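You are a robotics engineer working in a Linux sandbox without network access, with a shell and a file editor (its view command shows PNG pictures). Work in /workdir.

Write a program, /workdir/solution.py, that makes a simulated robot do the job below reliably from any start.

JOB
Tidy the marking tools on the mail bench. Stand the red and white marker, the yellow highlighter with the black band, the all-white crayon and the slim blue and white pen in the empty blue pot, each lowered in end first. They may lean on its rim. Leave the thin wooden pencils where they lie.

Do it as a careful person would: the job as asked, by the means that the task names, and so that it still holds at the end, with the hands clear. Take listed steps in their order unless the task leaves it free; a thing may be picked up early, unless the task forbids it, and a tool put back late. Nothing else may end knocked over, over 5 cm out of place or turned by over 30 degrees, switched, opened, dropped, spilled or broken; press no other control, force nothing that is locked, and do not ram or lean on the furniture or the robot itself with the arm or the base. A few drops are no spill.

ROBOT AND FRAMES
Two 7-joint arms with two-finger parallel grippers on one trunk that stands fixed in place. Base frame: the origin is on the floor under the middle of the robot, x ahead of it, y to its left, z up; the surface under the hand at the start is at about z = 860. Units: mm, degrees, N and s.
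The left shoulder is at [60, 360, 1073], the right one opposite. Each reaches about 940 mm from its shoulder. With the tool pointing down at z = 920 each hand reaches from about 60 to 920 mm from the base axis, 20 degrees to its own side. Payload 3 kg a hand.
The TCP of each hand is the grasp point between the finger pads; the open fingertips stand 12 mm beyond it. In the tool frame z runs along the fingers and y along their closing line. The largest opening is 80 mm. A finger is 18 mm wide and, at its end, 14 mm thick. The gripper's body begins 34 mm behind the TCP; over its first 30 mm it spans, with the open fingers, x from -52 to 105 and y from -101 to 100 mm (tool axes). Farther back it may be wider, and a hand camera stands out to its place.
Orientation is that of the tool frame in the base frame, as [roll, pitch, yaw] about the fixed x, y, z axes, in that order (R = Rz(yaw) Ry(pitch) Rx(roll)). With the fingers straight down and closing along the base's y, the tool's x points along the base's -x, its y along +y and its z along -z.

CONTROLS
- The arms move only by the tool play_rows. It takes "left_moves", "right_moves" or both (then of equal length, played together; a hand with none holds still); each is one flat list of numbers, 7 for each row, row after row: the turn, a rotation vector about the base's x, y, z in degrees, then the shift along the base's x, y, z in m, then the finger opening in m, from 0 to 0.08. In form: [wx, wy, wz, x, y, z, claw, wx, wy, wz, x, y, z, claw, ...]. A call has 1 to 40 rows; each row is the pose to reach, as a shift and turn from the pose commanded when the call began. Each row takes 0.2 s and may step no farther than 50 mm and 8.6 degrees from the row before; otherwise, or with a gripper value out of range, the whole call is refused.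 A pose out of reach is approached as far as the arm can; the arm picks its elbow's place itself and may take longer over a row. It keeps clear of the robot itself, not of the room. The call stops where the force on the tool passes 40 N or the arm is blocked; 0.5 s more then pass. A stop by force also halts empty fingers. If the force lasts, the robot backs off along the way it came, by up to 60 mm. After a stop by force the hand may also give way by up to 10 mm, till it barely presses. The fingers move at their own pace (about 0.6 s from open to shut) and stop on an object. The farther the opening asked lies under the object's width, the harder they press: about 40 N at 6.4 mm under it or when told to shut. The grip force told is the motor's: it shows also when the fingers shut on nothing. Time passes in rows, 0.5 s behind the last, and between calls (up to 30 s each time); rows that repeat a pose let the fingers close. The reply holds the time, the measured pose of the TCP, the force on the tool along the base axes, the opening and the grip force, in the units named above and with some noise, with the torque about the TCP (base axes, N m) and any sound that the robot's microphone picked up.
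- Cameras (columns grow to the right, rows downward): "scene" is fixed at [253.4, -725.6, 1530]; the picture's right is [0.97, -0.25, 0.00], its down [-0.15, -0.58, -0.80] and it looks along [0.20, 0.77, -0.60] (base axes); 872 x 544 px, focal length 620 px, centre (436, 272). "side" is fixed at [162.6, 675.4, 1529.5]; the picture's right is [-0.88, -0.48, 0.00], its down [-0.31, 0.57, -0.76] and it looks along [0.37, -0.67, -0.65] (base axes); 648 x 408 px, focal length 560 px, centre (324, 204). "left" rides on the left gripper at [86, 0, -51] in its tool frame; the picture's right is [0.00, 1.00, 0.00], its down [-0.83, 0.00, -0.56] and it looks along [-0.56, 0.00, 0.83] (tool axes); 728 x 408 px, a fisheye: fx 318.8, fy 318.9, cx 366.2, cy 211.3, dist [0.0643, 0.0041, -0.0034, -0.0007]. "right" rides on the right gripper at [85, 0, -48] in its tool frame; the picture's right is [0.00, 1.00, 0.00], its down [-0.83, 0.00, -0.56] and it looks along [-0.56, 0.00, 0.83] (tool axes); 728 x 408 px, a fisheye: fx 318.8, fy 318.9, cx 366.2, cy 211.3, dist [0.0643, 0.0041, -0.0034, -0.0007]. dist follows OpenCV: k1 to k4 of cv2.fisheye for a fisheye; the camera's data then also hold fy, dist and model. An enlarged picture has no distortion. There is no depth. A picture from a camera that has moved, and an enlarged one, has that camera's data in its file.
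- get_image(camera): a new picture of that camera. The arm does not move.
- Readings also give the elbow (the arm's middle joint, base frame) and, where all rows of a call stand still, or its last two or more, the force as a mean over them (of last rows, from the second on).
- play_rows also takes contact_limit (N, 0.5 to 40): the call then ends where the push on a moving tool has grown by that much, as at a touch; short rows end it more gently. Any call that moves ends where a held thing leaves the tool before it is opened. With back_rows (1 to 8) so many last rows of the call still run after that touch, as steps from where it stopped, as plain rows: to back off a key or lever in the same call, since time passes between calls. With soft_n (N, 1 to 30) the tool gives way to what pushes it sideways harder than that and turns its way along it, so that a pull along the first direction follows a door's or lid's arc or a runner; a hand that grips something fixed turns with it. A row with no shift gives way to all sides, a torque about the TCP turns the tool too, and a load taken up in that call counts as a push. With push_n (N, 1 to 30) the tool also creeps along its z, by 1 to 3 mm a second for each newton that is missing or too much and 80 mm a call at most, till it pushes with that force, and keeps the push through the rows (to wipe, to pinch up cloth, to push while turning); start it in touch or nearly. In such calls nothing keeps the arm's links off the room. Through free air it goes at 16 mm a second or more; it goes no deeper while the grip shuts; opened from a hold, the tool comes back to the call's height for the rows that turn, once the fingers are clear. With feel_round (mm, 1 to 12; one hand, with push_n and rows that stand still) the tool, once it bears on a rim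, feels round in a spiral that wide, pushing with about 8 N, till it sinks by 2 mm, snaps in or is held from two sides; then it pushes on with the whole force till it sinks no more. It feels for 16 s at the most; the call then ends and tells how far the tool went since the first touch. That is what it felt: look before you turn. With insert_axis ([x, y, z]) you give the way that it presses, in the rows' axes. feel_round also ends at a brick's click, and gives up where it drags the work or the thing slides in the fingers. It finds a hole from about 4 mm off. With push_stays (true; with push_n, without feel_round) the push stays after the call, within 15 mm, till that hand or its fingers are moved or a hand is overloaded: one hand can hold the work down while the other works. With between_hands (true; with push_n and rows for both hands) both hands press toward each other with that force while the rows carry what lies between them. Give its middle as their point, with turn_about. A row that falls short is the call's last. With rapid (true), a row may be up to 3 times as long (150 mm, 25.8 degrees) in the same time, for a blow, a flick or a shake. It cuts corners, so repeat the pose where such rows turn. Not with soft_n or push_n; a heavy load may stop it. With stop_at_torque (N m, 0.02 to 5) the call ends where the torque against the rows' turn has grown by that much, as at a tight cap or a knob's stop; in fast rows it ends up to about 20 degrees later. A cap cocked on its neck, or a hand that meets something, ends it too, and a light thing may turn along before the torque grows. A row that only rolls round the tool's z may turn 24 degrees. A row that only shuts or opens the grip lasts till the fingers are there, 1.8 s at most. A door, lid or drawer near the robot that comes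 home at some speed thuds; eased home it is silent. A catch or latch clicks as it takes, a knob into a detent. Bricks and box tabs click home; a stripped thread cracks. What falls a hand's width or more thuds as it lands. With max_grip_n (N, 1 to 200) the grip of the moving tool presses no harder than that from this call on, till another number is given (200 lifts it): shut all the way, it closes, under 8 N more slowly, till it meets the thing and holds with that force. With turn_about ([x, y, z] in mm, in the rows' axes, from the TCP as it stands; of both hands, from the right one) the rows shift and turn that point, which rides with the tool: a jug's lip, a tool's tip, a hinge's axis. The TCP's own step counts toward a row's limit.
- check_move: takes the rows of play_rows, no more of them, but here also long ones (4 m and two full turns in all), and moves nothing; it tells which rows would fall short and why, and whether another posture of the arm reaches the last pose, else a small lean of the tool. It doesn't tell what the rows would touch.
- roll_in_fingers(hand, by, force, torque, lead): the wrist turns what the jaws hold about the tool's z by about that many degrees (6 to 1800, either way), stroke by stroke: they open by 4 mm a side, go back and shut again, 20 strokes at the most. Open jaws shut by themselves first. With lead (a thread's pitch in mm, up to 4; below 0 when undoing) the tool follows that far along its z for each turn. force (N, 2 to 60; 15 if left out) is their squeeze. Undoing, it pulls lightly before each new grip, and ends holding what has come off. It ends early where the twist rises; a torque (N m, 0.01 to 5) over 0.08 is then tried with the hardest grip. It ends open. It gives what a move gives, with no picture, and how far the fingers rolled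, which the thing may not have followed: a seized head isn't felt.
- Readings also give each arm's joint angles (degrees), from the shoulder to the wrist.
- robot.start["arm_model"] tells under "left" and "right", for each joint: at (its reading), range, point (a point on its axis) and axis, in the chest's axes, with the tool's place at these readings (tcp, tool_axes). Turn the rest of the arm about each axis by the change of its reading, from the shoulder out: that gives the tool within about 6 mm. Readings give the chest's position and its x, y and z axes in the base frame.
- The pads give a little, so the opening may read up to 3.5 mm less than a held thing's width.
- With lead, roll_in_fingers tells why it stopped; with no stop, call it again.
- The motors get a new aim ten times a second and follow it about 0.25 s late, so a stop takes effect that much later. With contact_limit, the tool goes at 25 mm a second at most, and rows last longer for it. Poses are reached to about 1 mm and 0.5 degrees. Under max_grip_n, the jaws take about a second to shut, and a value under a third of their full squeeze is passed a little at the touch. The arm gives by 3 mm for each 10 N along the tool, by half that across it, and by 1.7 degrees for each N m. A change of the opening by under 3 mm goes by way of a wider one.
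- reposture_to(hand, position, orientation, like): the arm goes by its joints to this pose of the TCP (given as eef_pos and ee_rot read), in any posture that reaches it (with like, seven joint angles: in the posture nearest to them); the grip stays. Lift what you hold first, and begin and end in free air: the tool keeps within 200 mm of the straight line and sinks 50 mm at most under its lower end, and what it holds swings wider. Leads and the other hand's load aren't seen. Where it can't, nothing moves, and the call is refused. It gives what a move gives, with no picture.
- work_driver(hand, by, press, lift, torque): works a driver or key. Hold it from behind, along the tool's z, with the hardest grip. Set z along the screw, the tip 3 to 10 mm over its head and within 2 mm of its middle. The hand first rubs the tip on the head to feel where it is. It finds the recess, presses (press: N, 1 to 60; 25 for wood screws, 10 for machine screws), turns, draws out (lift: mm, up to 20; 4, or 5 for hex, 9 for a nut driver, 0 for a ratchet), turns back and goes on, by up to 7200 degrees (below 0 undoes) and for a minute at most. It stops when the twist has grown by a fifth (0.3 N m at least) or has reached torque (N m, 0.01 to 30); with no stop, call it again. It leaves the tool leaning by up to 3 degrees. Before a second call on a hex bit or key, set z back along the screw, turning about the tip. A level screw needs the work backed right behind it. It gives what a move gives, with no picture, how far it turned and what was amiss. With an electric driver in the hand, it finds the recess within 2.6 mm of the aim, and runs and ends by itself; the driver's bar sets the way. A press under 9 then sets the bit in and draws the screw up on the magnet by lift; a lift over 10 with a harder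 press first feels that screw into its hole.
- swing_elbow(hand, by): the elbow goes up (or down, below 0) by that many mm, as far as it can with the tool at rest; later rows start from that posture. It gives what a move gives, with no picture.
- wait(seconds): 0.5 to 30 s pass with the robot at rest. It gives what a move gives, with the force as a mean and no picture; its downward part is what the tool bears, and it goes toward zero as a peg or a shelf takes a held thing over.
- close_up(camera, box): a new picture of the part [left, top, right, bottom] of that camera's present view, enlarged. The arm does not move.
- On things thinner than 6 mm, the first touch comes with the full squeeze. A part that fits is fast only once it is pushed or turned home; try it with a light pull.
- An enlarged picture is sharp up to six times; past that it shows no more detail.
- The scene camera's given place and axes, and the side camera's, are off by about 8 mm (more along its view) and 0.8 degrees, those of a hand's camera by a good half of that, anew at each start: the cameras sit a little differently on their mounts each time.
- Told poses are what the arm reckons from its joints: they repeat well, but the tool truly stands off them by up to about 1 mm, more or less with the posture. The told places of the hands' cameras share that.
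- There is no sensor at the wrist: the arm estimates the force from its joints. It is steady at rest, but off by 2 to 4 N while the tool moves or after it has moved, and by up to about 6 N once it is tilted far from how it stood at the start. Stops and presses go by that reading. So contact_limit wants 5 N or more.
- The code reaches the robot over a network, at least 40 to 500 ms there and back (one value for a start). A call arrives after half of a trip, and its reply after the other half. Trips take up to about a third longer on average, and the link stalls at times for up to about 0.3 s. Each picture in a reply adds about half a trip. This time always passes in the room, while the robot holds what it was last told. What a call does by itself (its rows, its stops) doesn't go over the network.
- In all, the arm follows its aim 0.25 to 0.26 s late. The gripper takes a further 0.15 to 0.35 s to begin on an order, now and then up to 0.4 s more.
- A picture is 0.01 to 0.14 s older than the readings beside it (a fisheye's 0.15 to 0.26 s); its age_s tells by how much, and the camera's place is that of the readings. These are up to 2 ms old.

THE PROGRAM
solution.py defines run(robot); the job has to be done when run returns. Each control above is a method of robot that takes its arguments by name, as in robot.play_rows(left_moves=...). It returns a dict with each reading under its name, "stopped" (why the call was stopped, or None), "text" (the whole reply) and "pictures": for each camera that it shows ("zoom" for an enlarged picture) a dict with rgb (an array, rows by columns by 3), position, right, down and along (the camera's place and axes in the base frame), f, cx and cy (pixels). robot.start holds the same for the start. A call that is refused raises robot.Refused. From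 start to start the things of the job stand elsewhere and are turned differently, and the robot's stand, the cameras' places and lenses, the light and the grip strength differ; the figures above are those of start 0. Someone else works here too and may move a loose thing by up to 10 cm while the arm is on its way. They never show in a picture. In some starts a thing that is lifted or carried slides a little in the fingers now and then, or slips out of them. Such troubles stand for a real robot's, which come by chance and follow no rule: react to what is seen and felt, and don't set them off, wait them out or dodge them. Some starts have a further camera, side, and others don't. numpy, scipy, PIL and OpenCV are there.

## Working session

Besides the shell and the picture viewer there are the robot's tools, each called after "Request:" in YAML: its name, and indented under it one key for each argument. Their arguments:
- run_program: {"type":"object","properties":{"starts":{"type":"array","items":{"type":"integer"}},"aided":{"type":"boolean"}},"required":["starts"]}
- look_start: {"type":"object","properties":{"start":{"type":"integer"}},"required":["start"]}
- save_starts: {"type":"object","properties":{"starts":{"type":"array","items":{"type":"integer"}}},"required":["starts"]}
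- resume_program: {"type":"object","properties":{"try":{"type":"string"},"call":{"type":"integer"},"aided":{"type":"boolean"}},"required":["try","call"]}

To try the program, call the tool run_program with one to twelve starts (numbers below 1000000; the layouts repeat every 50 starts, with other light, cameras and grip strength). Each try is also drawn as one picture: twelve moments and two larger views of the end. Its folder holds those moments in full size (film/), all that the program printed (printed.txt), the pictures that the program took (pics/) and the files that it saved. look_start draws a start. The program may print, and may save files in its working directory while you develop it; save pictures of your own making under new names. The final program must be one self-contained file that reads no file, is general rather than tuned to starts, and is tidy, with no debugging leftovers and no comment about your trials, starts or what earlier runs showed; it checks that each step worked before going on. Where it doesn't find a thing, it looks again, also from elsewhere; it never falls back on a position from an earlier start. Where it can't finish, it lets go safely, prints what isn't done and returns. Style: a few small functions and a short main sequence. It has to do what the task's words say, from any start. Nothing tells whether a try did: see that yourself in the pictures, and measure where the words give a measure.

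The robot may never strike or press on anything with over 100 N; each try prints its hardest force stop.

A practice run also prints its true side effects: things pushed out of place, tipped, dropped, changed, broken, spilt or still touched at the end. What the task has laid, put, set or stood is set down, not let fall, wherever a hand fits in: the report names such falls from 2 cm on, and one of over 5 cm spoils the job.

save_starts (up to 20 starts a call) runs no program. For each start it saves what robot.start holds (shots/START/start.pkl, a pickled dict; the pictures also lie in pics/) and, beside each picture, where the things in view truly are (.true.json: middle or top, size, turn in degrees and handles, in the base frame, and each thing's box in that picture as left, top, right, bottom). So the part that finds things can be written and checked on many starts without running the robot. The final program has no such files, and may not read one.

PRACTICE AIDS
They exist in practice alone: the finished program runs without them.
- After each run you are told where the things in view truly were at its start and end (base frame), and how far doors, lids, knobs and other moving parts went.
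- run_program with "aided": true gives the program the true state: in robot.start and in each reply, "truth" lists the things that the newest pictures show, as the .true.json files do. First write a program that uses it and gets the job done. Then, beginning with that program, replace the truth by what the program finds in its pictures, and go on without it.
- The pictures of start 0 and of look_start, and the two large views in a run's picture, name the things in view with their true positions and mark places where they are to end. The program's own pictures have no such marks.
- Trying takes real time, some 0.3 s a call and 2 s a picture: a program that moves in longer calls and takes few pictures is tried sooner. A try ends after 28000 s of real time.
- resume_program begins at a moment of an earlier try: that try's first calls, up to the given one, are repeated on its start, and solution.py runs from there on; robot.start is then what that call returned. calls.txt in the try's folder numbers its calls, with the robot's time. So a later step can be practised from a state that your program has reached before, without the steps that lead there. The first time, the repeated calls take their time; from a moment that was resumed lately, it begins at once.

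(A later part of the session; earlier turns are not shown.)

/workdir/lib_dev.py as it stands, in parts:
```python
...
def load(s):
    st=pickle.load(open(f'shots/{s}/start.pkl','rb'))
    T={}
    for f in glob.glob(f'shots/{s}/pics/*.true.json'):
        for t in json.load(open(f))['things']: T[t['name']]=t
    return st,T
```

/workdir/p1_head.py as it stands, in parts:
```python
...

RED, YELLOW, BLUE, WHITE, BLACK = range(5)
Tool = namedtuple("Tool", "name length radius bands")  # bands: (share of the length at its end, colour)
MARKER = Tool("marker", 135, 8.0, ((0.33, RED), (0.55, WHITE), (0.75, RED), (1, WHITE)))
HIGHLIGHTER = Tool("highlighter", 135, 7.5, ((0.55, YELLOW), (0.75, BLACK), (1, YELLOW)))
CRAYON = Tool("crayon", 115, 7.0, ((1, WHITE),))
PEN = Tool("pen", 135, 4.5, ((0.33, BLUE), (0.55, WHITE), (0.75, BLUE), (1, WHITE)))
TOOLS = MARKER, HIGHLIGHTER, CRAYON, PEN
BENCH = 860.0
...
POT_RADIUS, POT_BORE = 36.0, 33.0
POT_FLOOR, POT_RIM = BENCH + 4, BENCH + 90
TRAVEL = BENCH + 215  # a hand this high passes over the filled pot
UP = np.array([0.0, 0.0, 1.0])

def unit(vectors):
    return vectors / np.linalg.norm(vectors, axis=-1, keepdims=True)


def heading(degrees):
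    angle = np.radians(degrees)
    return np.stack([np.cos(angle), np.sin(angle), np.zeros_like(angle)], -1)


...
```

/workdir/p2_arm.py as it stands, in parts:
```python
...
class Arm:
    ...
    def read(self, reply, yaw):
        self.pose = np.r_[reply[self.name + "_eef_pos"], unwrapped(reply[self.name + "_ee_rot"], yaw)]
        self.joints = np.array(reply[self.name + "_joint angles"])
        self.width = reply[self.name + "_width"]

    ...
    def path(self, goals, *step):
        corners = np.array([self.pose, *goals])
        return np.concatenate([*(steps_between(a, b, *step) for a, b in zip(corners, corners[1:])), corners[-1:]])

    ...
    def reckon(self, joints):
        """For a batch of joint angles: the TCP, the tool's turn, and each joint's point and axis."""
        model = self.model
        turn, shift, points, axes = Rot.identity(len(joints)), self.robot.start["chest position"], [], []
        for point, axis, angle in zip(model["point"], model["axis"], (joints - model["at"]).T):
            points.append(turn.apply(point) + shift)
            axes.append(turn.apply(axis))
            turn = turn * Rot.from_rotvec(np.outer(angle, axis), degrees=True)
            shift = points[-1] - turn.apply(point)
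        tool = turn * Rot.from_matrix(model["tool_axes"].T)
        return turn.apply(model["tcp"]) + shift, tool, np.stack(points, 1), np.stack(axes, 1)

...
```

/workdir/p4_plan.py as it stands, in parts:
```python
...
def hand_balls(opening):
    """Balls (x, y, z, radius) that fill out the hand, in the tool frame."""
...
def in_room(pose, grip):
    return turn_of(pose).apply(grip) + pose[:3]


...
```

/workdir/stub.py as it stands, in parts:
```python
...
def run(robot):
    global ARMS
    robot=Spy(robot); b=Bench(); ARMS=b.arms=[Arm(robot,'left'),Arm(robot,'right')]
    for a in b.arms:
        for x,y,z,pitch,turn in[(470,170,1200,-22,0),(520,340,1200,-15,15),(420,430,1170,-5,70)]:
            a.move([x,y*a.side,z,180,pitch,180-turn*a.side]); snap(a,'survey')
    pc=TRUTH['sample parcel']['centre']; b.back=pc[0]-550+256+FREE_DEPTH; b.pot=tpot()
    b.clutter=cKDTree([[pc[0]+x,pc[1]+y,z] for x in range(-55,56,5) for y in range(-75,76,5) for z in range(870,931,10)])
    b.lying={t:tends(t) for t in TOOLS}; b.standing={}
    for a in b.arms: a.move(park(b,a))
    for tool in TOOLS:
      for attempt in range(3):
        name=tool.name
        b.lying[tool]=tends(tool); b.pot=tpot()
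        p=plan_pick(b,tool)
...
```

```bash
cd /workdir && cat > p3_see.py <<'EOF'


# ---------------------------------------------------------------- seeing

class View:
    """A picture from a hand camera, and the way from places in the room to its pixels."""

    def __init__(self, arm, picture):
        self.arm, self.picture = arm, picture
        self.axes = np.c_[picture["right"], picture["down"], picture["along"]]
        self.eye = np.array(picture["position"])
        red, green, blue = np.log(cv2.GaussianBlur(np.float32(picture["rgb"]), (0, 0), 0.7) + 6).transpose(2, 0, 1)
        rows, columns = np.indices(red.shape)
        seen = np.float32(np.hypot(columns - picture["cx"], rows - picture["cy"]) < 1.15 * picture["f"])
        for *centre, radius in hand_balls(arm.width)[:FINGER_BALLS]:
            outline = self.pixels(in_room(arm.pose, centre + 1.1 * radius * CORNERS))
            cv2.fillConvexPoly(seen, cv2.convexHull(np.int32(outline.clip(-9999, 9999))), 0)
        self.image = np.dstack([(red + green + blue) / 3, red - green, green - blue, seen])

    def pixels(self, points):
        picture, error = self.picture, self.arm.mount_error
        local = ((points - self.eye) @ self.axes - error[:3]) @ Rot.from_rotvec(error[3:], degrees=True).as_matrix()
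        flat = local[..., :2] / np.maximum(local[..., 2:], 1)
        if picture.get("model") == "fisheye":
            slope = np.hypot(flat[..., :1], flat[..., 1:]) + 1e-9
            angle = np.arctan(slope)
            flat *= angle * np.polyval([*picture["dist"][::-1], 1], angle ** 2) / slope
        return flat * [picture["f"], picture.get("fy", picture["f"])] + [picture["cx"], picture["cy"]]

    def sample(self, points):
        """At a table of points: log brightness, log red/green, log green/blue, and 1 where they are in view."""
        return cv2.remap(self.image, np.float32(self.pixels(points)), None, cv2.INTER_LINEAR)


def plane(height, step):
    """A table of points over the whole working area; x grows by row and y by column."""
    return np.stack(np.meshgrid(np.arange(160.0, 900, step), np.arange(-700, 700, step), height, indexing="ij"), -1)[:, :, 0]


def matched_spots(first, second, grid, half=16, reach=8):
    """Pairs of points of the grid at which two flattened views show the same patch of the bench's grain."""
    pairs = []
    for row, column in product(*(range(half + reach, size - half - reach, half) for size in grid.shape[:2])):
        patch = first[row - half:row + half + 1, column - half:column + half + 1]
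        window = second[row - half - reach:row + half + reach + 1, column - half - reach:column + half + reach + 1]
        if np.isfinite(patch.sum() + window.sum()):
            match = cv2.matchTemplate(window, patch, cv2.TM_CCOEFF_NORMED)
            peak = np.maximum(match - match.max() + 0.15, 0)
            if match.max() > 0.7 and peak[1:-1, 1:-1].sum() > 0.999 * peak.sum():
                shift = (np.array(ndimage.center_of_mass(peak)) - reach) * (grid[1, 1] - grid[0, 0])[:2]
                pairs.append((grid[row, column], grid[row, column] + np.r_[shift, 0]))
    return np.reshape(pairs, (-1, 2, 3))


def calibrate(arms, views):
    """Find how the cameras sit on their mounts: all views must agree on where the bench's grain lies."""
    grid, grains = plane(BENCH, 2), []
    for view in views:
        flat = view.sample(grid)
        grain = cv2.GaussianBlur(flat[..., 0], (0, 0), 1) - cv2.GaussianBlur(flat[..., 0], (0, 0), 4)
        sharp = (flat[..., 3] > 0.99) & (np.linalg.norm(grid - view.eye, axis=-1) < 650)
        grains.append(np.where(sharp, np.tanh(grain / 0.06), np.nan))

    def misplacement(view, points, errors):
        error = errors.reshape(2, 6)[arms.index(view.arm)]
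        eye = view.eye + view.axes @ error[:3]
        rays = Rot.from_rotvec(view.axes @ error[3:], degrees=True).apply(points - view.eye)
        return eye + rays * (BENCH - eye[2]) / rays[:, 2:]

    def misfit(errors):
        gaps = [misplacement(a, spots[:, 0], errors) - misplacement(b, spots[:, 1], errors) for a, b, spots in matches]
        return np.r_[np.concatenate(gaps)[:, :2].ravel(), errors * np.tile([0.1, 0.1, 0.1, 1, 1, 1], 2)]

    matches = [(a, b, matched_spots(first, second, grid)) for (a, first), (b, second) in combinations(zip(views, grains), 2)]
    matches = [match for match in matches if len(match[2])]
    errors = np.zeros(12)
    for tolerance in 2, 0.5:
        errors = least_squares(misfit, errors, loss="cauchy", f_scale=tolerance).x
    for arm, error in zip(arms, errors.reshape(2, 6)):
        arm.mount_error = error
    return misfit(np.zeros(12)), misfit(errors)
EOF
sed -i 's/^UP = np.array(\[0.0, 0.0, 1.0\])/UP = np.array([0.0, 0.0, 1.0])\nCORNERS = np.array(list(product((-1, 1), repeat=3)))\nFINGER_BALLS = 20/' p1_head.py
cat > off.py <<'EOF'
# offline harness
import json,glob,pickle,re,os,time,sys,types
src=''.join(open(f).read() for f in ['p1_head.py','p2_arm.py','p3_see.py','p4_plan.py'])
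open('_all.py','w').write(src)
from _all import *
import _all
TN={MARKER:'marker',HIGHLIGHTER:'highlighter',CRAYON:'lumber crayon',PEN:'pen'}
class FakeArm:
    def __init__(s,name): s.name=name; s.side=1 if name=='left' else -1; s.mount_error=np.zeros(6)
def loadrun(d):
    L=json.load(open(d+'/log.json'))
    fs=sorted(f for f in glob.glob(d+'/pics/*.png') if not os.path.basename(f).startswith('000_'))
    arms={n:FakeArm(n) for n in('left','right')}
    out=[]
    for l,f in zip(L,fs):
        p=json.load(open(f[:-4]+'.json')); p['rgb']=cv2.imread(f)[...,::-1].copy()
        a=arms[l['arm']]
        a.pose=np.array(l['poses'][a.name] if 'poses' in l else l['pose']); a.width=l['widths'][a.name] if 'widths' in l else l['width']
        v=View(a,p); v.tag=l['tag']; v.truth=l['truth']; v.log=l; v.file=f; v.pose=a.pose
        out.append(v)
    return list(arms.values()),out
def tends(truth,tool):
    t=truth[TN[tool]]; ti=np.radians(t['tilt'])
    d=heading(float(t['yaw']))*np.cos(ti)
    return np.array(t['centre'])+np.outer([1,-1],d)*tool.length/2
def tpot(truth): return np.r_[truth['pencil pot']['centre'][:2],BENCH]
RUNS=[f'runs/004_start{s}' for s in(1,4,5,6,7,8,9,10)]
def cal(d):
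    arms,V=loadrun(d)
    c=d+'/cal.npy'
    if os.path.exists(c):
        for a,e in zip(arms,np.load(c)): a.mount_error=e
    else:
        calibrate(arms,[v for v in V if v.tag=='survey']); np.save(c,[a.mount_error for a in arms])
    return arms,V
np.set_printoptions(precision=2,suppress=True,linewidth=200)
EOF
cat > t1.py <<'EOF'
from off import *
for d in RUNS:
    arms,V=loadrun(d)
    t=time.process_time()
    r0,r1=calibrate(arms,[v for v in V if v.tag=='survey'])
    print(d,len(r0)//2,np.median(abs(r0)).round(2),np.median(abs(r1)).round(2),np.percentile(abs(r1),90).round(2),arms[0].mount_error,arms[1].mount_error,round(time.process_time()-t,1))
    for a in arms: a.mount_error=np.zeros(6)
    r0,r1=calibrate(arms,[v for v in V if v.tag.split()[0] in('survey','high','low')])
    print(d,len(r0)//2,np.median(abs(r0)).round(2),np.median(abs(r1)).round(2),np.percentile(abs(r1),90).round(2),arms[0].mount_error,arms[1].mount_error,round(time.process_time()-t,1))
EOF
python3 t1.py
```

```text
runs/004_start1 1032 2.25 0.38 1.48 [2.61 6.26 2.35 0.03 0.41 0.46] [-0.51  1.05  0.49  0.39 -0.06  0.19] 1.1
runs/004_start1 2213 3.06 0.48 1.49 [1.65 6.26 1.46 0.03 0.57 0.42] [-0.13 -1.12 -0.3   0.11 -0.11  0.26] 3.9
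runs/004_start4 1117 2.35 0.42 1.34 [ 0.72 -0.02 -5.92 -0.59  0.15  0.09] [ 3.94  2.76 -3.51  0.52 -0.36 -0.07] 0.9
runs/004_start4 3403 2.74 0.53 1.73 [ 1.06  0.48 -5.01 -0.57  0.09  0.08] [ 3.65  2.42 -3.36  0.46 -0.33 -0.04] 4.7
runs/004_start5 978 2.6 0.43 1.57 [ 4.9  -4.    3.62  0.09  0.27  0.38] [-0.53  4.59 -0.6  -0.04 -0.21 -0.09] 0.9
runs/004_start5 3874 2.87 0.54 1.72 [ 4.9  -4.67  5.22  0.    0.33  0.35] [-2.    3.46 -0.58 -0.17 -0.08  0.01] 5.7
runs/004_start6 971 2.05 0.31 1.2 [-2.03  1.36 -9.36 -0.39  0.19 -0.06] [-1.42 -0.44 -1.26 -0.23  0.01  0.25] 0.9
runs/004_start6 5217 2.15 0.35 1.18 [-2.22  1.54 -9.46 -0.36  0.19 -0.05] [-0.85 -1.29 -2.23 -0.33 -0.08  0.21] 6.8
runs/004_start7 1055 3.36 0.47 1.66 [-5.42  0.09 -8.16  0.3   0.34  0.42] [-0.88  5.67  2.63  0.13  0.39  0.25] 1.0
runs/004_start7 2726 3.53 0.56 1.72 [-3.06 -0.65 -8.28  0.23  0.11  0.46] [-1.08  4.89  2.14  0.06  0.42  0.25] 3.9
runs/004_start8 1069 2.65 0.32 1.15 [ 6.12  3.64 10.25  0.01 -0.13 -0.03] [ 0.87 -0.88 -3.63 -0.02  0.11 -0.33] 0.9
runs/004_start8 2798 2.5 0.43 1.42 [ 6.15  4.06 10.6   0.08 -0.15 -0.07] [ 0.58 -1.16 -4.11 -0.05  0.1  -0.33] 4.8
runs/004_start9 955 4.01 0.29 1.33 [ 4.2   0.68  5.38 -0.56  0.7  -0.02] [-0.5   6.75 -0.78 -0.25 -0.03  0.28] 0.9
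runs/004_start9 2219 4.67 0.35 1.51 [ 3.54  0.75  5.35 -0.56  0.77 -0.02] [-0.45  6.25 -0.92 -0.28 -0.05  0.33] 4.3
runs/004_start10 896 2.47 0.43 1.81 [-3.25  5.    8.37 -0.12  0.04 -0.38] [ 5.33  3.78  5.66  0.57 -0.34 -1.01] 1.0
runs/004_start10 1913 3.51 0.52 1.99 [-2.63  3.24  7.76 -0.31 -0.07 -0.41] [ 4.31  1.03  4.42  0.29 -0.32 -0.9 ] 3.9
```

```bash
cd /workdir && cat > t2.py <<'EOF'
from off import *
rows=[]
for d in RUNS:
    arms,V=cal(d)
    row=[]
    for tool in TOOLS:
        col=[]
        vs=[v for v in V if v.tag=='survey' and TN[tool] in v.truth]
        e=tends(vs[-1].truth,tool)
        vs=sorted([v for v in V if v.tag=='survey'],key=lambda v:np.linalg.norm(v.eye-e.mean(0)))[:1]+[v for v in V if v.tag=='low '+tool.name][-1:]
        vs=(vs+vs)[:2]
        for k,v in enumerate(vs):
            if k: e=tends(v.truth,tool)
            a=unit(e[1]-e[0]); c=unit(np.cross(a,e.mean(0)-v.eye))
            P=e.mean(0)+np.arange(-80,80,.4)[None,:,None]*a+np.arange(-14,14,.4)[:,None,None]*c
            im=cv2.remap(v.picture['rgb'],np.float32(v.pixels(P)),None,cv2.INTER_LINEAR)
            for s in(-1,1):
                x=int(200+s*tool.length/2/.4); im[:8,x]=(0,255,0); im[-8:,x]=(0,255,0)
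                y=int(35+s*tool.radius/.4); im[y,:15]=(0,255,0); im[y,-15:]=(0,255,0)
            col.append(im)
        row.append(np.vstack(col))
    rows.append(np.hstack(row))
cv2.imwrite('/tmp/m.png',np.vstack(rows)[...,::-1])
EOF
python3 t2.py
```

```text
(no output)
```

View /tmp/m.png

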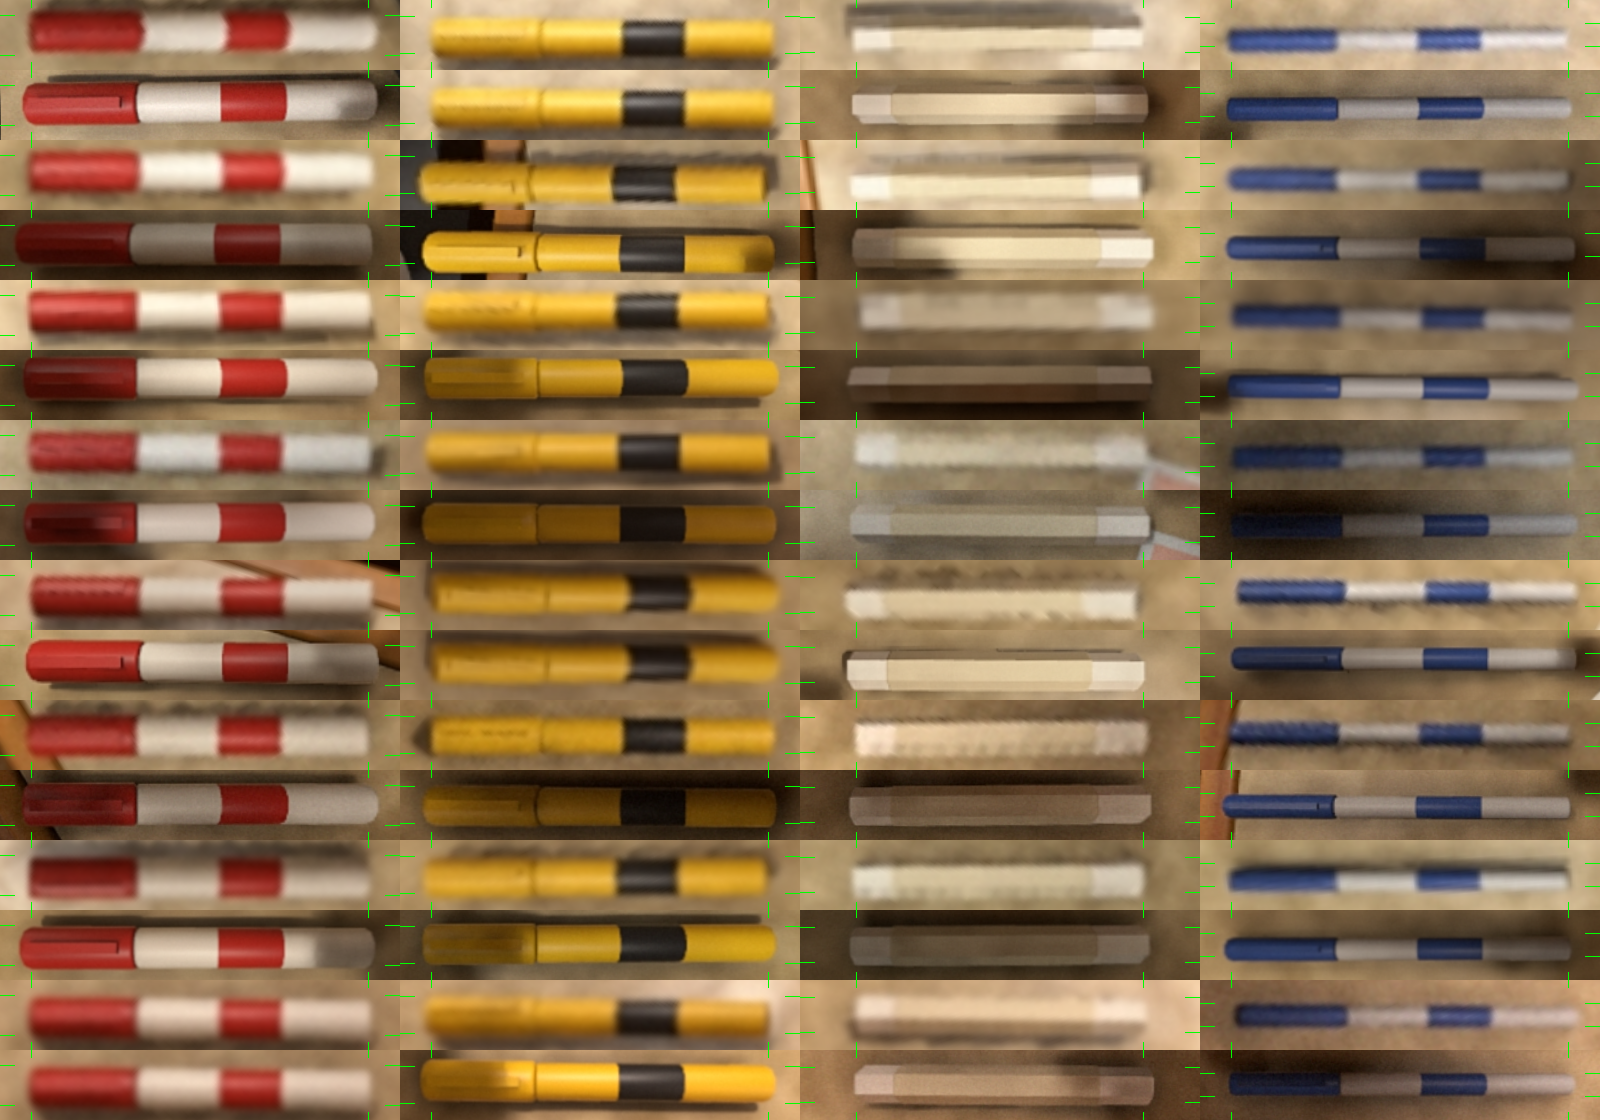

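```bash
cd /workdir && cat > t3.py <<'EOF'
from off import *
import collections
D=collections.defaultdict(list)
B={MARKER:[('red',.05,.28),('white',.35,.53),('red',.6,.72),('white',.79,.95)],HIGHLIGHTER:[('yel',.05,.5),('black',.6,.72),('yel',.8,.95)],CRAYON:[('cend',.02,.1),('cream',.2,.5),('cream',.5,.8),('cend',.88,.97)],PEN:[('blue',.05,.28),('pwhite',.35,.53),('blue',.6,.72),('pwhite',.79,.95)]}
for d in RUNS:
    arms,V=cal(d)
    ref={}
    for a in arms:
        px=[]
        for v in V:
            if v.tag=='survey' and v.arm is a:
                e=V[5].truth['sample parcel']['centre'][0]-550+256
                g=plane(BENCH,8); f=v.sample(g); m=(f[...,3]>.99)&(g[...,0]>e+20)&(g[...,0]<e+250)&(abs(g[...,1])<450); px.append(f[m])
        ref[a]=np.median(np.concatenate(px),0)[:3]
    print(d,*ref.values())
    for tool in TOOLS:
        for v in V:
            if v.tag=='survey' or v.tag in('low '+tool.name,'high '+tool.name):
                e=tends(V[5].truth if v.tag=='survey' else v.truth,tool)
                if np.linalg.norm(v.eye-e.mean(0))>600: continue
                a=unit(e[1]-e[0]); c=unit(np.cross(a,e.mean(0)-v.eye))
                for n,s0,s1 in B[tool]:
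                    P=e[0]+np.linspace(s0,s1,8)[None,:,None]*a*tool.length+np.array([-.5*tool.radius,0,.5*tool.radius,-tool.radius-7,tool.radius+7])[:,None,None]*c
                    f=v.sample(P)
                    if f[...,3].min()<.99: continue
                    i=f[:3].mean((0,1))[:3]; o=f[3:].mean((0,1))[:3]
                    D[n].append(np.r_[i-ref[v.arm],i-o]); D['bench'].append(np.r_[o-ref[v.arm],0,0,0])
for n,x in D.items():
    x=np.array(x); print(n,len(x)); print(np.percentile(x,[3,50,97],axis=0))
import matplotlib; matplotlib.use('Agg')
import matplotlib.pyplot as plt
fig,ax=plt.subplots(1,3,figsize=(18,6))
for n,x in D.items():
    x=np.array(x); ax[0].plot(x[:,1],x[:,2],'.',label=n,ms=3); ax[1].plot(x[:,0],x[:,1]+x[:,2],'.',ms=3); ax[2].plot(x[:,3],x[:,4]+x[:,5],'.',ms=3)
ax[0].legend(); plt.tight_layout(); plt.savefig('/tmp/m.png',dpi=80)
EOF
python3 t3.py
```

```text
runs/004_start1 [5.05 0.16 0.29] [5.11 0.16 0.3 ]
runs/004_start4 [5.03 0.17 0.33] [5.07 0.16 0.32]
runs/004_start5 [4.88 0.18 0.33] [5.06 0.18 0.36]
runs/004_start6 [4.9  0.14 0.28] [4.95 0.19 0.31]
runs/004_start7 [5.05 0.18 0.34] [4.88 0.22 0.36]
runs/004_start8 [4.91 0.21 0.35] [4.88 0.21 0.39]
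runs/004_start9 [4.92 0.16 0.34] [4.92 0.2  0.37]
runs/004_start10 [4.97 0.25 0.34] [4.97 0.22 0.35]
red 91
[[-1.46  0.67 -0.17 -0.87  0.66 -0.2 ]
 [-0.71  0.91 -0.12 -0.52  0.89 -0.11]
 [-0.41  1.1   0.03 -0.23  1.05  0.01]]
bench 644
[[-1.04 -0.04 -0.12  0.    0.    0.  ]
 [-0.16  0.01  0.    0.    0.    0.  ]
 [ 0.15  0.14  0.14  0.    0.    0.  ]]
white 93
[[-0.39 -0.12 -0.24  0.09 -0.21 -0.31]
 [ 0.21 -0.09 -0.21  0.38 -0.09 -0.21]
 [ 0.36  0.02 -0.14  0.67  0.02 -0.09]]
yel 71
[[-1.16  0.05  0.73 -0.45 -0.02  0.72]
 [-0.34  0.12  0.97 -0.11  0.09  0.97]
 [-0.1   0.23  1.31  0.26  0.16  1.27]]
black 37
[[-2.04 -0.05 -0.23 -1.16 -0.08 -0.25]
 [-1.11 -0.02 -0.14 -0.9  -0.04 -0.14]
 [-0.81  0.09 -0.01 -0.66  0.03  0.03]]
cend 96
[[-0.5  -0.13 -0.22  0.03 -0.13 -0.25]
 [ 0.23 -0.09 -0.2   0.36 -0.09 -0.21]
 [ 0.41  0.04 -0.09  0.59 -0.04 -0.09]]
cream 97
[[-0.69 -0.09 -0.13 -0.08 -0.09 -0.16]
 [ 0.17 -0.06 -0.1   0.31 -0.06 -0.11]
 [ 0.31  0.06  0.02  0.54 -0.01  0.01]]
blue 79
[[-1.44 -0.35 -0.77 -0.84 -0.36 -0.76]
 [-0.79 -0.27 -0.67 -0.51 -0.28 -0.64]
 [-0.45 -0.17 -0.54 -0.3  -0.2  -0.51]]
pwhite 80
[[-0.74 -0.11 -0.26 -0.2  -0.12 -0.26]
 [-0.12 -0.08 -0.24  0.11 -0.09 -0.2 ]
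 [ 0.18 -0.01 -0.15  0.38 -0.06 -0.15]]/workdir/_all.py:38: RuntimeWarning: invalid value encountered in divide
  return vectors / np.linalg.norm(vectors, axis=-1, keepdims=True)
Traceback (most recent call last):
  File "/workdir/t3.py", line 30, in <module>
    import matplotlib; matplotlib.use('Agg')
    ^^^^^^^^^^^^^^^^^
ModuleNotFoundError: No module named 'matplotlib'
```

```bash
cd /workdir && python3 - <<'EOF'
s=open('p1_head.py').read()
a=s.index('RED, YELLOW'); b=s.index('TOOLS =')
s=s[:a]+'''# A colour is told by how it differs from the bench's: in log brightness, log red/green and log green/blue.
RED, YELLOW, BLUE = (-0.5, 0.9, -0.1), (-0.1, 0.1, 0.95), (-0.5, -0.28, -0.65)
WHITE, CREAM, BLACK = (0.3, -0.09, -0.21), (0.28, -0.06, -0.11), (-0.9, -0.03, -0.14)

Tool = namedtuple("Tool", "name length radius joints colours")  # its colours meet at these shares of its length
MARKER = Tool("marker", 135, 8.0, (0.32, 0.56, 0.75), (RED, WHITE, RED, WHITE))
HIGHLIGHTER = Tool("highlighter", 135, 7.5, (0.56, 0.75), (YELLOW, BLACK, YELLOW))
CRAYON = Tool("crayon", 115, 7.0, (0.14, 0.86), (WHITE, CREAM, WHITE))
PEN = Tool("pen", 135, 4.5, (0.32, 0.56, 0.75), (BLUE, WHITE, BLUE, WHITE))
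'''+s[b:]
open('p1_head.py','w').write(s)
s=open('p3_see.py').read()
s=s.replace("    return misfit(np.zeros(12)), misfit(errors)\n","")
s+='''

def climb(score, seeds, spread):
    """Random search from the best seeds on: the best parameters found, and their score."""
    pool, dice = np.atleast_2d(seeds), np.random.default_rng(0)
    for shrink in np.geomspace(1, 0.04, 9):
        best = pool[np.argsort(-score(pool))[:12]]
        pool = np.r_[best, dice.choice(best, 250) + dice.normal(size=(250, len(spread))) * spread * shrink]
    scores = score(pool)
    return pool[scores.argmax()], scores.max()


def likeness(contrast, colour):
    """1 where a contrast is that of this colour on the bench, 0 where it is no nearer to it than no contrast."""
    weights = np.float32([0.4, 1, 1])
    miss = (((contrast - np.float32(colour)) * weights) ** 2).sum(-1) / ((colour * weights) ** 2).sum(-1)
    return np.maximum(1 - miss, 0)


def behind_pot(points, eye, pot):
    """Whether the pot's wall hides the points from this eye."""
    offset, ray = (points - pot)[..., :2], eye - points
    ray = ray / np.linalg.norm(ray[..., :2], axis=-1, keepdims=True)
    nearest = -(offset * ray[..., :2]).sum(-1)
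    square = POT_RADIUS ** 2 + nearest ** 2 - (offset ** 2).sum(-1)
    half = np.sqrt(np.maximum(square, 0))
    wall = np.where(nearest > half, nearest - half, nearest + half)
    return (square > 0) & (wall > 0) & (points[..., 2] + wall * ray[..., 2] < POT_RIM)


def outline(tool, places, eye):
    """Points on the outline of a tool (at a batch of places) as this eye sees it, and the way out at each."""
    along = unit(places[:, 1:] - places[:, :1])
    rays = unit(places - eye)
    across = unit(np.cross(along, rays[:, :1]))
    middle = places[:, :1] + along * tool.length * SHARES[:, None]
    points, ways = [middle + side * across * tool.radius for side in (-1, 1)], []
    ways = [np.broadcast_to(side * across, middle.shape) for side in (-1, 1)]
    for end, sign in enumerate((-1, 1)):
        outward = sign * np.cross(rays[:, end, None], across)
        bulge = np.cross(along, across)
        bulge *= np.sign((bulge * outward).sum(-1, keepdims=True))
        points.append(places[:, end, None] + tool.radius * (ARC[:, :1] * bulge + ARC[:, 1:2] * across))
        ways.append(np.broadcast_to(outward, points[-1].shape))
    return np.concatenate(points, 1), np.concatenate(ways, 1)


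SHARES = np.arange(0.025, 1, 0.05)
ARC = heading(np.array([-36.0, -12, 12, 36]))


def tool_score(views, tool, places, pot, on_bench):
    """From 0 to 1, how well the views show the tool at each of a batch of places."""
    colours = np.array(tool.colours)[np.searchsorted(tool.joints, np.r_[SHARES, SHARES, [0] * 4, [1] * 4])]
    total = count = 0
    for view in views:
        points, ways = outline(tool, places, view.eye)
        grain = np.linalg.norm(points - view.eye, axis=-1, keepdims=True) / view.picture["f"]
        inside, outside = (view.sample(points + side * ways * (0.9 + grain)) for side in (-1, 1))
        contrast = (inside - outside)[..., :3]
        if on_bench:
            match = likeness(contrast * 1.2, colours)
        else:
            miss = np.linalg.norm((inside[..., :3] - view.arm.bench_colour - colours) * [0.12, 1, 1], axis=-1)
            tolerance = 0.2 + 0.35 * np.linalg.norm(colours[:, 1:], axis=-1)
            match = np.exp(-(miss / tolerance) ** 2) * (0.2 + 0.8 * np.tanh(np.linalg.norm(contrast, axis=-1) / 0.35))
        seen = (inside[..., 3] * outside[..., 3] > 0.99) & ~behind_pot(points, view.eye, pot)
        weight = seen / np.maximum(grain[..., 0], 1.2) ** 3 * 1.2 ** 3
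        total, count = total + (match * weight).mean(1), count + weight.mean(1)
    return total / np.maximum(count, 0.7)


def lying_at(tool, spots):
    """The ends of a tool that lies with its middle at x, y and its cap toward a heading."""
    middle = np.insert(spots[..., :2], 2, BENCH + tool.radius, axis=-1)
    return middle[..., None, :] + heading(spots[..., 2:]) * [[tool.length / 2], [-tool.length / 2]]


def peaks(scores, grid, count):
    rows, columns = np.nonzero(scores == ndimage.maximum_filter(scores, 7))
    return grid[rows, columns][np.argsort(-scores[rows, columns])[:count]]


def find_lying(views, tool, pot):
    """The ends of the tool where the views show it lying on the bench, or None."""
    grid, spots = plane(BENCH + tool.radius, 2), []
    for view in views:
        flat = view.sample(grid)
        around = cv2.medianBlur(np.uint8(flat[..., :3].clip(-1, 5) * 40 + 40.5), 31) / np.float32(40) - 1
        spots += [*peaks(cv2.GaussianBlur(likeness(flat[..., :3] - around, tool.colours[0]) * flat[..., 3], (0, 0), 2), grid, 20)]
    turns = np.arange(0.0, 360, 6)
    to_middle = heading(turns) * tool.length * (tool.joints[0] - 1) / 2
    seeds = np.concatenate([np.c_[(spot + to_middle)[:, :2], turns] for spot in spots])
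    best, score = climb(lambda pool: tool_score(views, tool, lying_at(tool, pool), pot, True), seeds, [6, 6, 4])
    return lying_at(tool, best), score


def rim_score(views, spots):
    """From 0 to 1, how well the views show the pot's blue rim around each of the spots."""
    ring = heading(np.arange(0.0, 360, 7.5))
    rim = np.insert(spots, 2, POT_RIM, axis=1)[:, None] + ring * (POT_RADIUS - 0.4)
    total = count = 0
    for view in views:
        grain = np.linalg.norm(rim - view.eye, axis=-1, keepdims=True) / view.picture["f"]
        inside, outside = (view.sample(rim + side * ring * (0.8 + grain)) for side in (-1, 1))
        blue = np.clip((view.arm.bench_colour - inside[..., :3])[..., 1:].sum(-1) / 0.7, 0, 1)
        match = blue * np.tanh((outside - inside)[..., 1:3].sum(-1) / 0.6)
        weight = (inside[..., 3] * outside[..., 3] > 0.99) / np.maximum(grain[..., 0], 1.2) ** 3 * 1.2 ** 3
        total, count = total + (match * weight).mean(1), count + weight.mean(1)
    return total / np.maximum(count, 0.7)


def find_pot(views):
    """The middle of the pot's foot where the views show it, or None."""
    grid, spots = plane(POT_RIM, 2), []
    radii = np.hypot(*np.ogrid[-42:43:2, -42:43:2]) - POT_RADIUS
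    ring = np.float32((radii > -6) & (radii < 0)) - 0.85 * ((radii >= 0) & (radii < 6))
    for view in views:
        flat = view.sample(grid)
        blue = np.clip((view.arm.bench_colour - flat[..., :3])[..., 1:].sum(-1), 0, 0.8) * flat[..., 3]
        spots += [*peaks(cv2.filter2D(blue, -1, ring), grid, 10)[:, :2]]
    best, score = climb(lambda pool: rim_score(views, pool), spots, [3, 3])
    return np.r_[best, BENCH], score
'''
s=s.replace(".clip(-1, 5) * 40 + 40.5), 31) / np.float32(40) - 1",".clip(-1) * 38 + 38.5), 31) / np.float32(38) - 1")
open('p3_see.py','w').write(s)
s=open('off.py').read()
s=s.replace("s.mount_error=np.zeros(6)\n","s.mount_error=np.zeros(6); s.bench_colour=np.array([4.9,.19,.34])\n",1)
open('off.py','w').write(s)
EOF
cat > t4.py <<'EOF'
from off import *
def err(e,t,tool):
    if tool is CRAYON and (e[0]-e[1])@(t[0]-t[1])<0: e=e[::-1]
    a=unit(t[0]-t[1]); c=np.cross(UP,a); d=(e-t).mean(0)
    return '%5.1f %5.1f %5.1f'%(d@a,d@c,np.degrees(np.arctan2((e[0]-e[1])@c,(e[0]-e[1])@a)))
for d in RUNS:
    arms,V=cal(d); S=V[:6]; T=S[-1].truth
    t=time.process_time()
    pot,s=find_pot(S); print(d,'pot',(pot-tpot(T))[:2],round(s,2),'|',' '.join('%s %.1f/%.2f'%(v.tag[:4],np.linalg.norm(r[0]-tpot(v.truth)),r[1]) for v in V[6:] if v.tag.split()[1] in('marker','pen') and v.tag.split()[0] in('obspot','obs','top') for r in [find_pot([v])]))
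    for tool in TOOLS:
        t=time.process_time()
        e,s=find_lying(S,tool,pot); o='  %-12s'%tool.name+err(e,tends(T,tool),tool)+' %.2f t%.1f'%(s,time.process_time()-t)
        for v in V:
            if v.tag in('high '+tool.name,'low '+tool.name):
                e,s=find_lying([v],tool,pot); o+=' | '+v.tag[0]+err(e,tends(v.truth,tool),tool)+' %.2f'%s
        print(o)
EOF
python3 t4.py
```

```text
runs/004_start1 pot [ 1.54 -2.38] 0.6 | obsp 0.4/0.54 obs  0.9/0.44 top  2.4/0.81 top  2.6/0.77 obsp 0.4/0.38 obs  0.2/0.39 top  2.1/0.68 top  2.4/0.66
  marker       -1.4   3.0  -0.2 0.85 t1.3 | h -0.8   2.7   0.3 0.89 | l -1.2   2.3  -0.8 0.80
  highlighter  -1.1  -2.4   0.2 0.82 t1.3
  crayon        2.9   2.3  -0.6 0.51 t1.3 | h -1.3   0.7  -1.6 0.72 | l -1.5  -0.9   0.1 0.77
  pen           0.1  -2.2  -0.3 0.92 t1.3 | h -0.1  -1.3   0.1 0.94 | l  0.9  -1.9  -0.8 0.88
runs/004_start4 pot [0.02 2.42] 0.61 | obsp 8.7/0.44 obs  11.9/0.44 top  1.1/0.75 top  1.3/0.70 obsp 9.9/0.31 obs  10.2/0.31 top  1.3/0.58 top  1.5/0.56
  marker       -0.6   0.4   0.3 0.78 t1.2 | h  1.3   2.5   0.2 0.85 | l  0.1   1.9   0.2 0.88
  highlighter   0.7  -3.7   0.2 0.78 t1.2 | h -0.3  -2.1   0.1 0.77 | l-42.4  -4.0 -179.8 0.70
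  crayon       -0.0  -3.0  -0.9 0.66 t1.2 | h -1.5   0.9   1.3 0.80 | l -0.9  -2.7  -0.3 0.77
  pen          -0.7  -2.3   0.3 0.92 t1.2 | h -2.4  -1.8   0.5 0.96 | l  0.1  -1.0  -1.0 0.88
runs/004_start5 pot [-1.   -0.23] 0.65 | obsp 3.1/0.51 obs  1.6/0.52 top  3.4/0.69 top  2.5/0.80 obsp 3.0/0.21 obs  3.6/0.23 top  0.1/0.61 top  1.0/0.55
  marker       -0.0   1.0  -0.7 0.72 t1.2 | h  0.3   4.1   0.0 0.90 | l  1.4   3.8  -0.1 0.85
  highlighter  -0.2   0.6  -0.4 0.85 t1.2 | h  1.1   3.2   0.9 0.92 | l  1.7   3.9   0.1 0.90
  crayon       -2.2  -0.3   0.4 0.82 t1.2 | h  0.4   1.5   0.5 0.66 | l -1.1   1.3   0.0 0.55 | h  nan   nan   nan 0.73 | l  nan   nan   nan 0.50 | h -0.0   1.9  -0.2 0.74 | l -5.4 -28.0  -1.1 0.53
  pen          -1.3  -0.7   0.9 0.92 t1.2 | h -1.6  -1.6   0.2 0.96 | l -0.9  -1.2  -0.1 0.90
runs/004_start6 pot [-0.54 -1.74] 0.53 | obsp 3.7/0.48 obsp 3.4/0.48 obs  4.8/0.50 top  1.9/0.70 top  1.0/0.75 obsp 2.7/0.28 obs  3.2/0.25 top  1.4/0.53 top  2.0/0.53
  marker       -1.3   0.4   0.2 0.88 t1.2 | h -0.4   2.0   1.0 0.89 | l  0.7   0.9  -0.2 0.90 | h  0.4   2.6   0.1 0.89 | l  1.4   1.9  -0.2 0.91
  highlighter  -0.1   0.3   0.4 0.89 t1.2 | h -0.2   0.0   0.4 0.92 | l  0.8   0.3  -0.6 0.90
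  crayon        0.6   1.6   0.1 0.80 t1.2 | h  0.9   1.2   0.7 0.71 | l -1.3   1.5   0.5 0.57
  pen          -1.4  -0.4  -0.3 0.92 t1.2 | h -1.5   0.9  -0.6 0.92 | l -1.7   0.8   0.2 0.88
runs/004_start7 pot [ 1.48 -2.87] 0.66 | obsp 4.5/0.37 obs  3.1/0.43 top  3.2/0.75 top  2.3/0.76 obsp 2.6/0.37 obs  3.3/0.36 top  3.2/0.74 top  3.3/0.71
  marker       -1.3  -0.5  -1.8 0.59 t1.2 | h -3.4   1.2  -1.7 0.79 | l -3.1   1.5  -1.1 0.78
  highlighter   0.4   1.9  -0.1 0.86 t1.2
  crayon        2.5  -2.9   0.3 0.83 t1.2 | h  3.0  -2.9   0.8 0.84 | l  3.0  -3.5   0.3 0.74
  pen          -3.2   1.8   0.2 0.91 t1.2 | h -3.0   2.8  -0.2 0.96 | l -3.3   2.4  -0.4 0.92
runs/004_start8 pot [-0.83 -0.82] 0.57 | obsp 1.8/0.44 obs  2.0/0.35 top  1.0/0.77 top  1.3/0.61 obsp 1.0/0.27 obs  1.5/0.21 top  1.1/0.58 top  0.3/0.41
  marker        0.5  -0.5  -1.1 0.79 t1.1 | h  0.1   0.9  -0.3 0.87 | l  0.1  -0.8   0.1 0.79
  highlighter  -0.7   1.2   0.4 0.88 t1.1 | h -0.1  -2.6   0.9 0.89 | l -2.0  -1.9  -0.0 0.84 | h -0.1   0.3   0.0 0.89 | l -1.7  -1.4   0.3 0.85
  crayon        2.6   0.8  -1.1 0.82 t1.1 | h  1.5  -1.4  -1.1 0.75 | l  2.7  -2.3  -0.4 0.77
  pen          -0.7   0.7   0.4 0.92 t1.1 | h -0.6   0.0   1.1 0.93 | l -0.5   0.1   0.5 0.88
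runs/004_start9 pot [-0.71 -0.46] 0.54 | obsp 2.1/0.50 obs  2.0/0.47 top  2.3/0.65 top  1.7/0.72 obsp 2.4/0.22 obs  4.4/0.15 top  2.4/0.47 top  2.1/0.60
  marker        1.6  -0.3   0.4 0.75 t1.1 | h  0.8   0.4  -0.1 0.88 | l  0.5  -2.3   0.1 0.79
  highlighter   1.2   0.0  -0.6 0.86 t1.1 | h  1.1   0.9  -0.3 0.94 | l  1.3  -0.2  -0.3 0.88
  crayon        2.4  -0.7  -0.7 0.82 t1.1 | h  0.1  -1.5  -0.9 0.78 | l  2.0  -2.5  -0.2 0.85
  pen           0.0  -1.5   0.1 0.84 t1.1 | h -1.1  -1.1   0.3 0.96 | l -0.9  -1.5   1.1 0.91
runs/004_start10 pot [-0.62  0.01] 0.52 | obsp 1.0/0.33 obs  172.9/0.17 top  2.0/0.67 top  2.3/0.62
  marker       -0.7  -1.5   0.6 0.80 t1.1
  highlighter  -0.3  -1.3   1.2 0.82 t1.1 | h -0.1  -0.3   0.5 0.91 | l  1.6   2.3   0.8 0.92
  crayon       -0.8   1.7  -0.2 0.74 t1.1 | h -1.9   0.1  -0.4 0.71 | l -1.2   1.9  -0.2 0.79
  pen          -2.8   0.3   0.2 0.91 t1.1 | h -1.5   1.2   0.4 0.97 | l  0.3   1.4   0.5 0.87/workdir/_all.py:41: RuntimeWarning: invalid value encountered in divide
  return vectors / np.linalg.norm(vectors, axis=-1, keepdims=True)
```

```bash
cd /workdir && cat > t5.py <<'EOF'
from off import *
for d in [RUNS[i] for i in (0,1,2,4)]:
  arms,V=cal(d); S=V[:6]; T=S[-1].truth
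  for mode in 0,1:
    if mode:
        for a in arms: a.mount_error=np.zeros(6)
        calibrate(arms,[v for v in V if v.tag.split()[0] in('survey','high','low','top','obspot')][:24])
    pot,s=find_pot(S); print(d,*[a.mount_error for a in arms]); print('  pot',(pot-tpot(T))[:2].round(1),'|',' '.join('%s %s%s'%(v.tag[:4],v.arm.name[0],(r[0]-tpot(v.truth))[:2].round(1)) for v in V[6:] if v.tag.split()[1] in('marker','pen') and v.tag.split()[0] in('obspot','top') for r in [find_pot([v])]))
    for tool in TOOLS:
        e,s=find_lying(S,tool,pot); o='  %-12s'%tool.name+str((e-tends(T,tool)).mean(0)[:2].round(1))
        for v in [v for v in V if v.tag in('high '+tool.name,'low '+tool.name)][:2]:
                e,s=find_lying([v],tool,pot); o+=' | '+v.tag[0]+v.arm.name[0]+str(round(v.pose[5]))+str((e-tends(v.truth,tool)).mean(0)[:2].round(1))
        print(o)
EOF
python3 t5.py
```

```text
runs/004_start1 [2.61 6.26 2.35 0.03 0.41 0.46] [-0.51  1.05  0.49  0.39 -0.06  0.19]
  pot [ 1.5 -2.4] | obsp r[-0.4  0. ] top  l[-0.2 -2.4] top  l[ 0.3 -2.5] obsp r[-0.2 -0.3] top  l[-0.7 -1.9] top  l[ 0.4 -2.4]
  marker      [ 2.8 -1.8] | hl212[ 2.1 -1.8] | ll212[ 2.2 -1.3]
  highlighter [ 1.8 -1.9]
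  crayon      [ 2.4 -2.8] | hr273[0.6 1.3] | lr273[-1.   1.5]
  pen         [-0.8 -2.1] | hl155[-0.6 -1.1] | ll155[-0.  -2.1]
runs/004_start1 [1.69 5.9  1.35 0.01 0.56 0.43] [-0.01 -0.68 -0.42  0.21 -0.13  0.25]
  pot [ 0.9 -2.2] | obsp r[-0.4 -0.5] top  l[-0.4 -2. ] top  l[-0.2 -2.2] obsp r[-0.2 -0.6] top  l[-0.9 -1.6] top  l[-0.2 -2.1]
  marker      [ 2.7 -1.5] | hl212[ 2.2 -2. ] | ll212[ 2.6 -1.9]
  highlighter [ 1.3 -1.7]
  crayon      [ 348.6 -397.4] | hr273[-0.1 -3.2] | lr273[-1.2  0.7]
  pen         [-0.9 -2.1] | hl155[-0.7 -1.2] | ll155[-1.  -2.1]
runs/004_start4 [ 0.72 -0.02 -5.92 -0.59  0.15  0.09] [ 3.94  2.76 -3.51  0.52 -0.36 -0.07]
  pot [0.  2.4] | obsp r[-1.7  8.5] top  l[-0.   1.1] top  l[-0.4  1.2] obsp r[-1.3  9.8] top  l[-0.3  1.3] top  l[-0.8  1.3]
  marker      [-0.5 -0.5] | hl76[-2.1  1.9] | ll76[-1.8  0.6]
  highlighter [-0.2  3.8] | hr173[0.5 2.1] | lr173[42.6 -1.2]
  crayon      [-0.2  3. ] | hl4[ 1.6 -0.8] | ll4[0.7 2.8]
  pen         [-1.3  2. ] | hl231[0.1 3. ] | ll231[-0.9  0.6]
runs/004_start4 [ 0.95  0.29 -4.99 -0.57  0.1   0.03] [ 3.55  2.13 -3.55  0.42 -0.34 -0.02]
  pot [0.6 2.5] | obsp r[-1.7 12.1] top  l[-0.2  0.9] top  l[-0.1  0.8] obsp r[-1.3 13. ] top  l[-0.5  1. ] top  l[-0.5  0.8]
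  marker      [-0.2 -0.6] | hl76[-2.  2.] | ll76[-1.8  0.5]
  highlighter [-0.2  4. ] | hr173[0.4 1.7] | lr173[-0.8  3.7]
  crayon      [0.2 3.2] | hl4[-1.8 -1.2] | ll4[0.8 2.7]
  pen         [-1.2  1.6] | hl231[0.2 3. ] | ll231[0.3 3.1]
runs/004_start5 [ 4.9  -4.    3.62  0.09  0.27  0.38] [-0.53  4.59 -0.6  -0.04 -0.21 -0.09]
  pot [-1.  -0.2] | obsp l[-1.3  2.9] top  r[-3.2  1.1] top  r[-2.3  1.1] obsp r[-0.9  2.9] top  l[ 0.1 -0.1] top  l[-1.   0.2]
  marker      [-1.  -0.1] | hr274[-4.1 -0. ] | lr274[-3.8  1.1]
  highlighter [-0.6  0.1] | hr238[-2.2  2.6] | lr238[-2.4  3.5]
  crayon      [ 0.6 -2.2] | hl98[-1.5  0.2] | ll98[-1.2 -1.3]
  pen         [-1.4  0.3] | hl140[-2.3 -0.2] | ll140[-1.4 -0.4]
runs/004_start5 [ 4.61 -4.21  5.16  0.08  0.34  0.36] [-2.36  3.24 -0.54 -0.18 -0.05  0.04]
  pot [-0.6 -0.1] | obsp l[-0.7  2.8] top  r[-2.2  0.1] top  r[-1.1  0.4] obsp r[-1.1  4.5] top  l[-0.2 -0.4] top  l[-0.2  0.1]
  marker      [-1.1  0.5] | hr274[-3.  -0.5] | lr274[-2.4  0.3]
  highlighter [-1.   0.9] | hr238[-1.6  1.5] | lr238[-2.4  0.9]
  crayon      [ 0.7 -1.5] | hl98[-1.4  0.7] | ll98[-1.3 -1. ]
  pen         [-1.2  0.6] | hl140[-2.3  0. ] | ll140[-2.1 -0. ]
runs/004_start7 [-5.42  0.09 -8.16  0.3   0.34  0.42] [-0.88  5.67  2.63  0.13  0.39  0.25]
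  pot [ 1.5 -2.9] | obsp r[-2.2 -4. ] top  l[-1. -3.] top  l[-1.1 -2. ] obsp r[-1.7 -2. ] top  l[-1.5 -2.9] top  l[-1.4 -3. ]
  marker      [ 0.1 -1.4] | hl73[-2.1 -2.9] | ll73[-2.3 -2.6]
  highlighter [ 1.6 -1.1]
  crayon      [-0.3 -3.8] | hl136[ 0.2 -4.1] | ll136[-0.3 -4.6]
  pen         [ 1.2 -3.5] | hl138[ 0.3 -4.1] | ll138[ 0.8 -4. ]
runs/004_start7 [-3.26 -0.7  -8.4   0.23  0.12  0.46] [-0.74  5.33  1.71  0.13  0.35  0.24]
  pot [ 0.8 -1.9] | obsp r[-1.8 -4.8] top  l[ 0.1 -2.6] top  l[ 0.1 -1.4] obsp r[-1.3 -2.8] top  l[-0.3 -2.4] top  l[-0.2 -2.4]
  marker      [-1.9  0.3] | hl73[-0.3 -2.3] | ll73[-0.7 -2.6]
  highlighter [ 1.2 -1.6]
  crayon      [-0.7 -3.7] | hl136[ 0.4 -3.2] | ll136[ 0.6 -3.2]
  pen         [ 1.2 -2.7] | hl138[ 0.7 -3.2] | ll138[ 1.5 -2.6]
```

```bash
cd /workdir && grep -E "down|shut" runs/004_start7/printed.txt | cut -c1-120 | head -6; grep -E "down|shut" runs/004_start5/printed.txt | cut -c1-120 | head -4; cat > t6.py <<'EOF'
from off import *
d=RUNS[4]
arms,V=cal(d)
views=V[:6]+[v for v in V if v.tag in('high crayon','low crayon','high marker')]
grid, grains = plane(BENCH, 2), []
for view in views:
        flat = view.sample(grid)
        grain = cv2.GaussianBlur(flat[..., 0], (0, 0), 1) - cv2.GaussianBlur(flat[..., 0], (0, 0), 4)
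        sharp = (flat[..., 3] > 0.99) & (np.linalg.norm(grid - view.eye, axis=-1) < 650)
        grains.append(np.where(sharp, np.tanh(grain / 0.06), np.nan))
ims=[]
for i,j in [(0,1),(0,2),(0,3),(3,4),(3,5),(0,6),(0,7),(7,8),(2,6)]:
    m=matched_spots(grains[i],grains[j],grid)
    im=(cv2.remap(views[i].picture['rgb'],np.float32(views[i].pixels(grid)),None,1)//2+cv2.remap(views[j].picture['rgb'],np.float32(views[j].pixels(grid)),None,1)//2)
    for a,b in m:
        p=((a-grid[0,0])/2)[1::-1]; q=p+(b-a)[1::-1]*6
        cv2.line(im,tuple(p.astype(int)),tuple(q.round().astype(int)),(0,255,0)); cv2.circle(im,tuple(p.astype(int)),1,(0,0,255),-1)
    cv2.putText(im,f'{i}-{j}',(5,15),0,.5,(0,255,0)); ims.append(im[:260,80:620])
cv2.imwrite('/tmp/m.png',np.vstack([np.hstack(ims[k:k+3]) for k in(0,3,6)])[...,::-1])
EOF
python3 t6.py
```

```text
   down 21 27.6 True  31.6 rel [30. -0. 40.] [273.0, -68.0, 868.0] 73.0 0 [860.0, 876.0] pot [318. 109.]  []
   shut 22 28.8 True  12.1 rel [30. -0. 40.] [273.0, -68.0, 868.0] 73.0 0 [860.0, 876.0] pot [318. 109.]  []
   down 83 66.8 True  29.4 rel [32. -0. 35.] [494.0, 34.0, 867.0] -44.0 0 [860.0, 875.0] pot [318. 109.]  []
   shut 84 68.0 True  12.1 rel [32. -1. 34.] [494.0, 34.0, 868.0] -44.0 1 [860.0, 875.0] pot [318. 109.]  []
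   down 105 102.7 True  24.8 rel [33.  0. 49.] [449.0, 294.0, 864.0] 138.0 0 [860.0, 869.0] pot [318. 109.]  []
   shut 106 103.8 True  6.2 rel [34.  0. 49.] [449.0, 294.0, 864.0] 138.0 0 [860.0, 869.0] pot [318. 109.]  []
   down 21 26.5 True  31.9 rel [30. -0. 40.] [339.0, -200.0, 868.0] 94.0 0 [860.0, 876.0] pot [347. 136.]  []
   shut 22 27.7 True  12.3 rel [29.  0. 40.] [339.0, -200.0, 868.0] 94.0 0 [860.0, 876.0] pot [347. 136.]  []
   down 43 61.7 True  31.5 rel [29. -0. 41.] [359.0, -353.0, 867.0] 58.0 0 [860.0, 875.0] pot [347. 136.]  []
   shut 44 62.8 True  11.4 rel [30.  0. 40.] [359.0, -353.0, 868.0] 58.0 0 [860.0, 875.0] pot [347. 136.]  []
```

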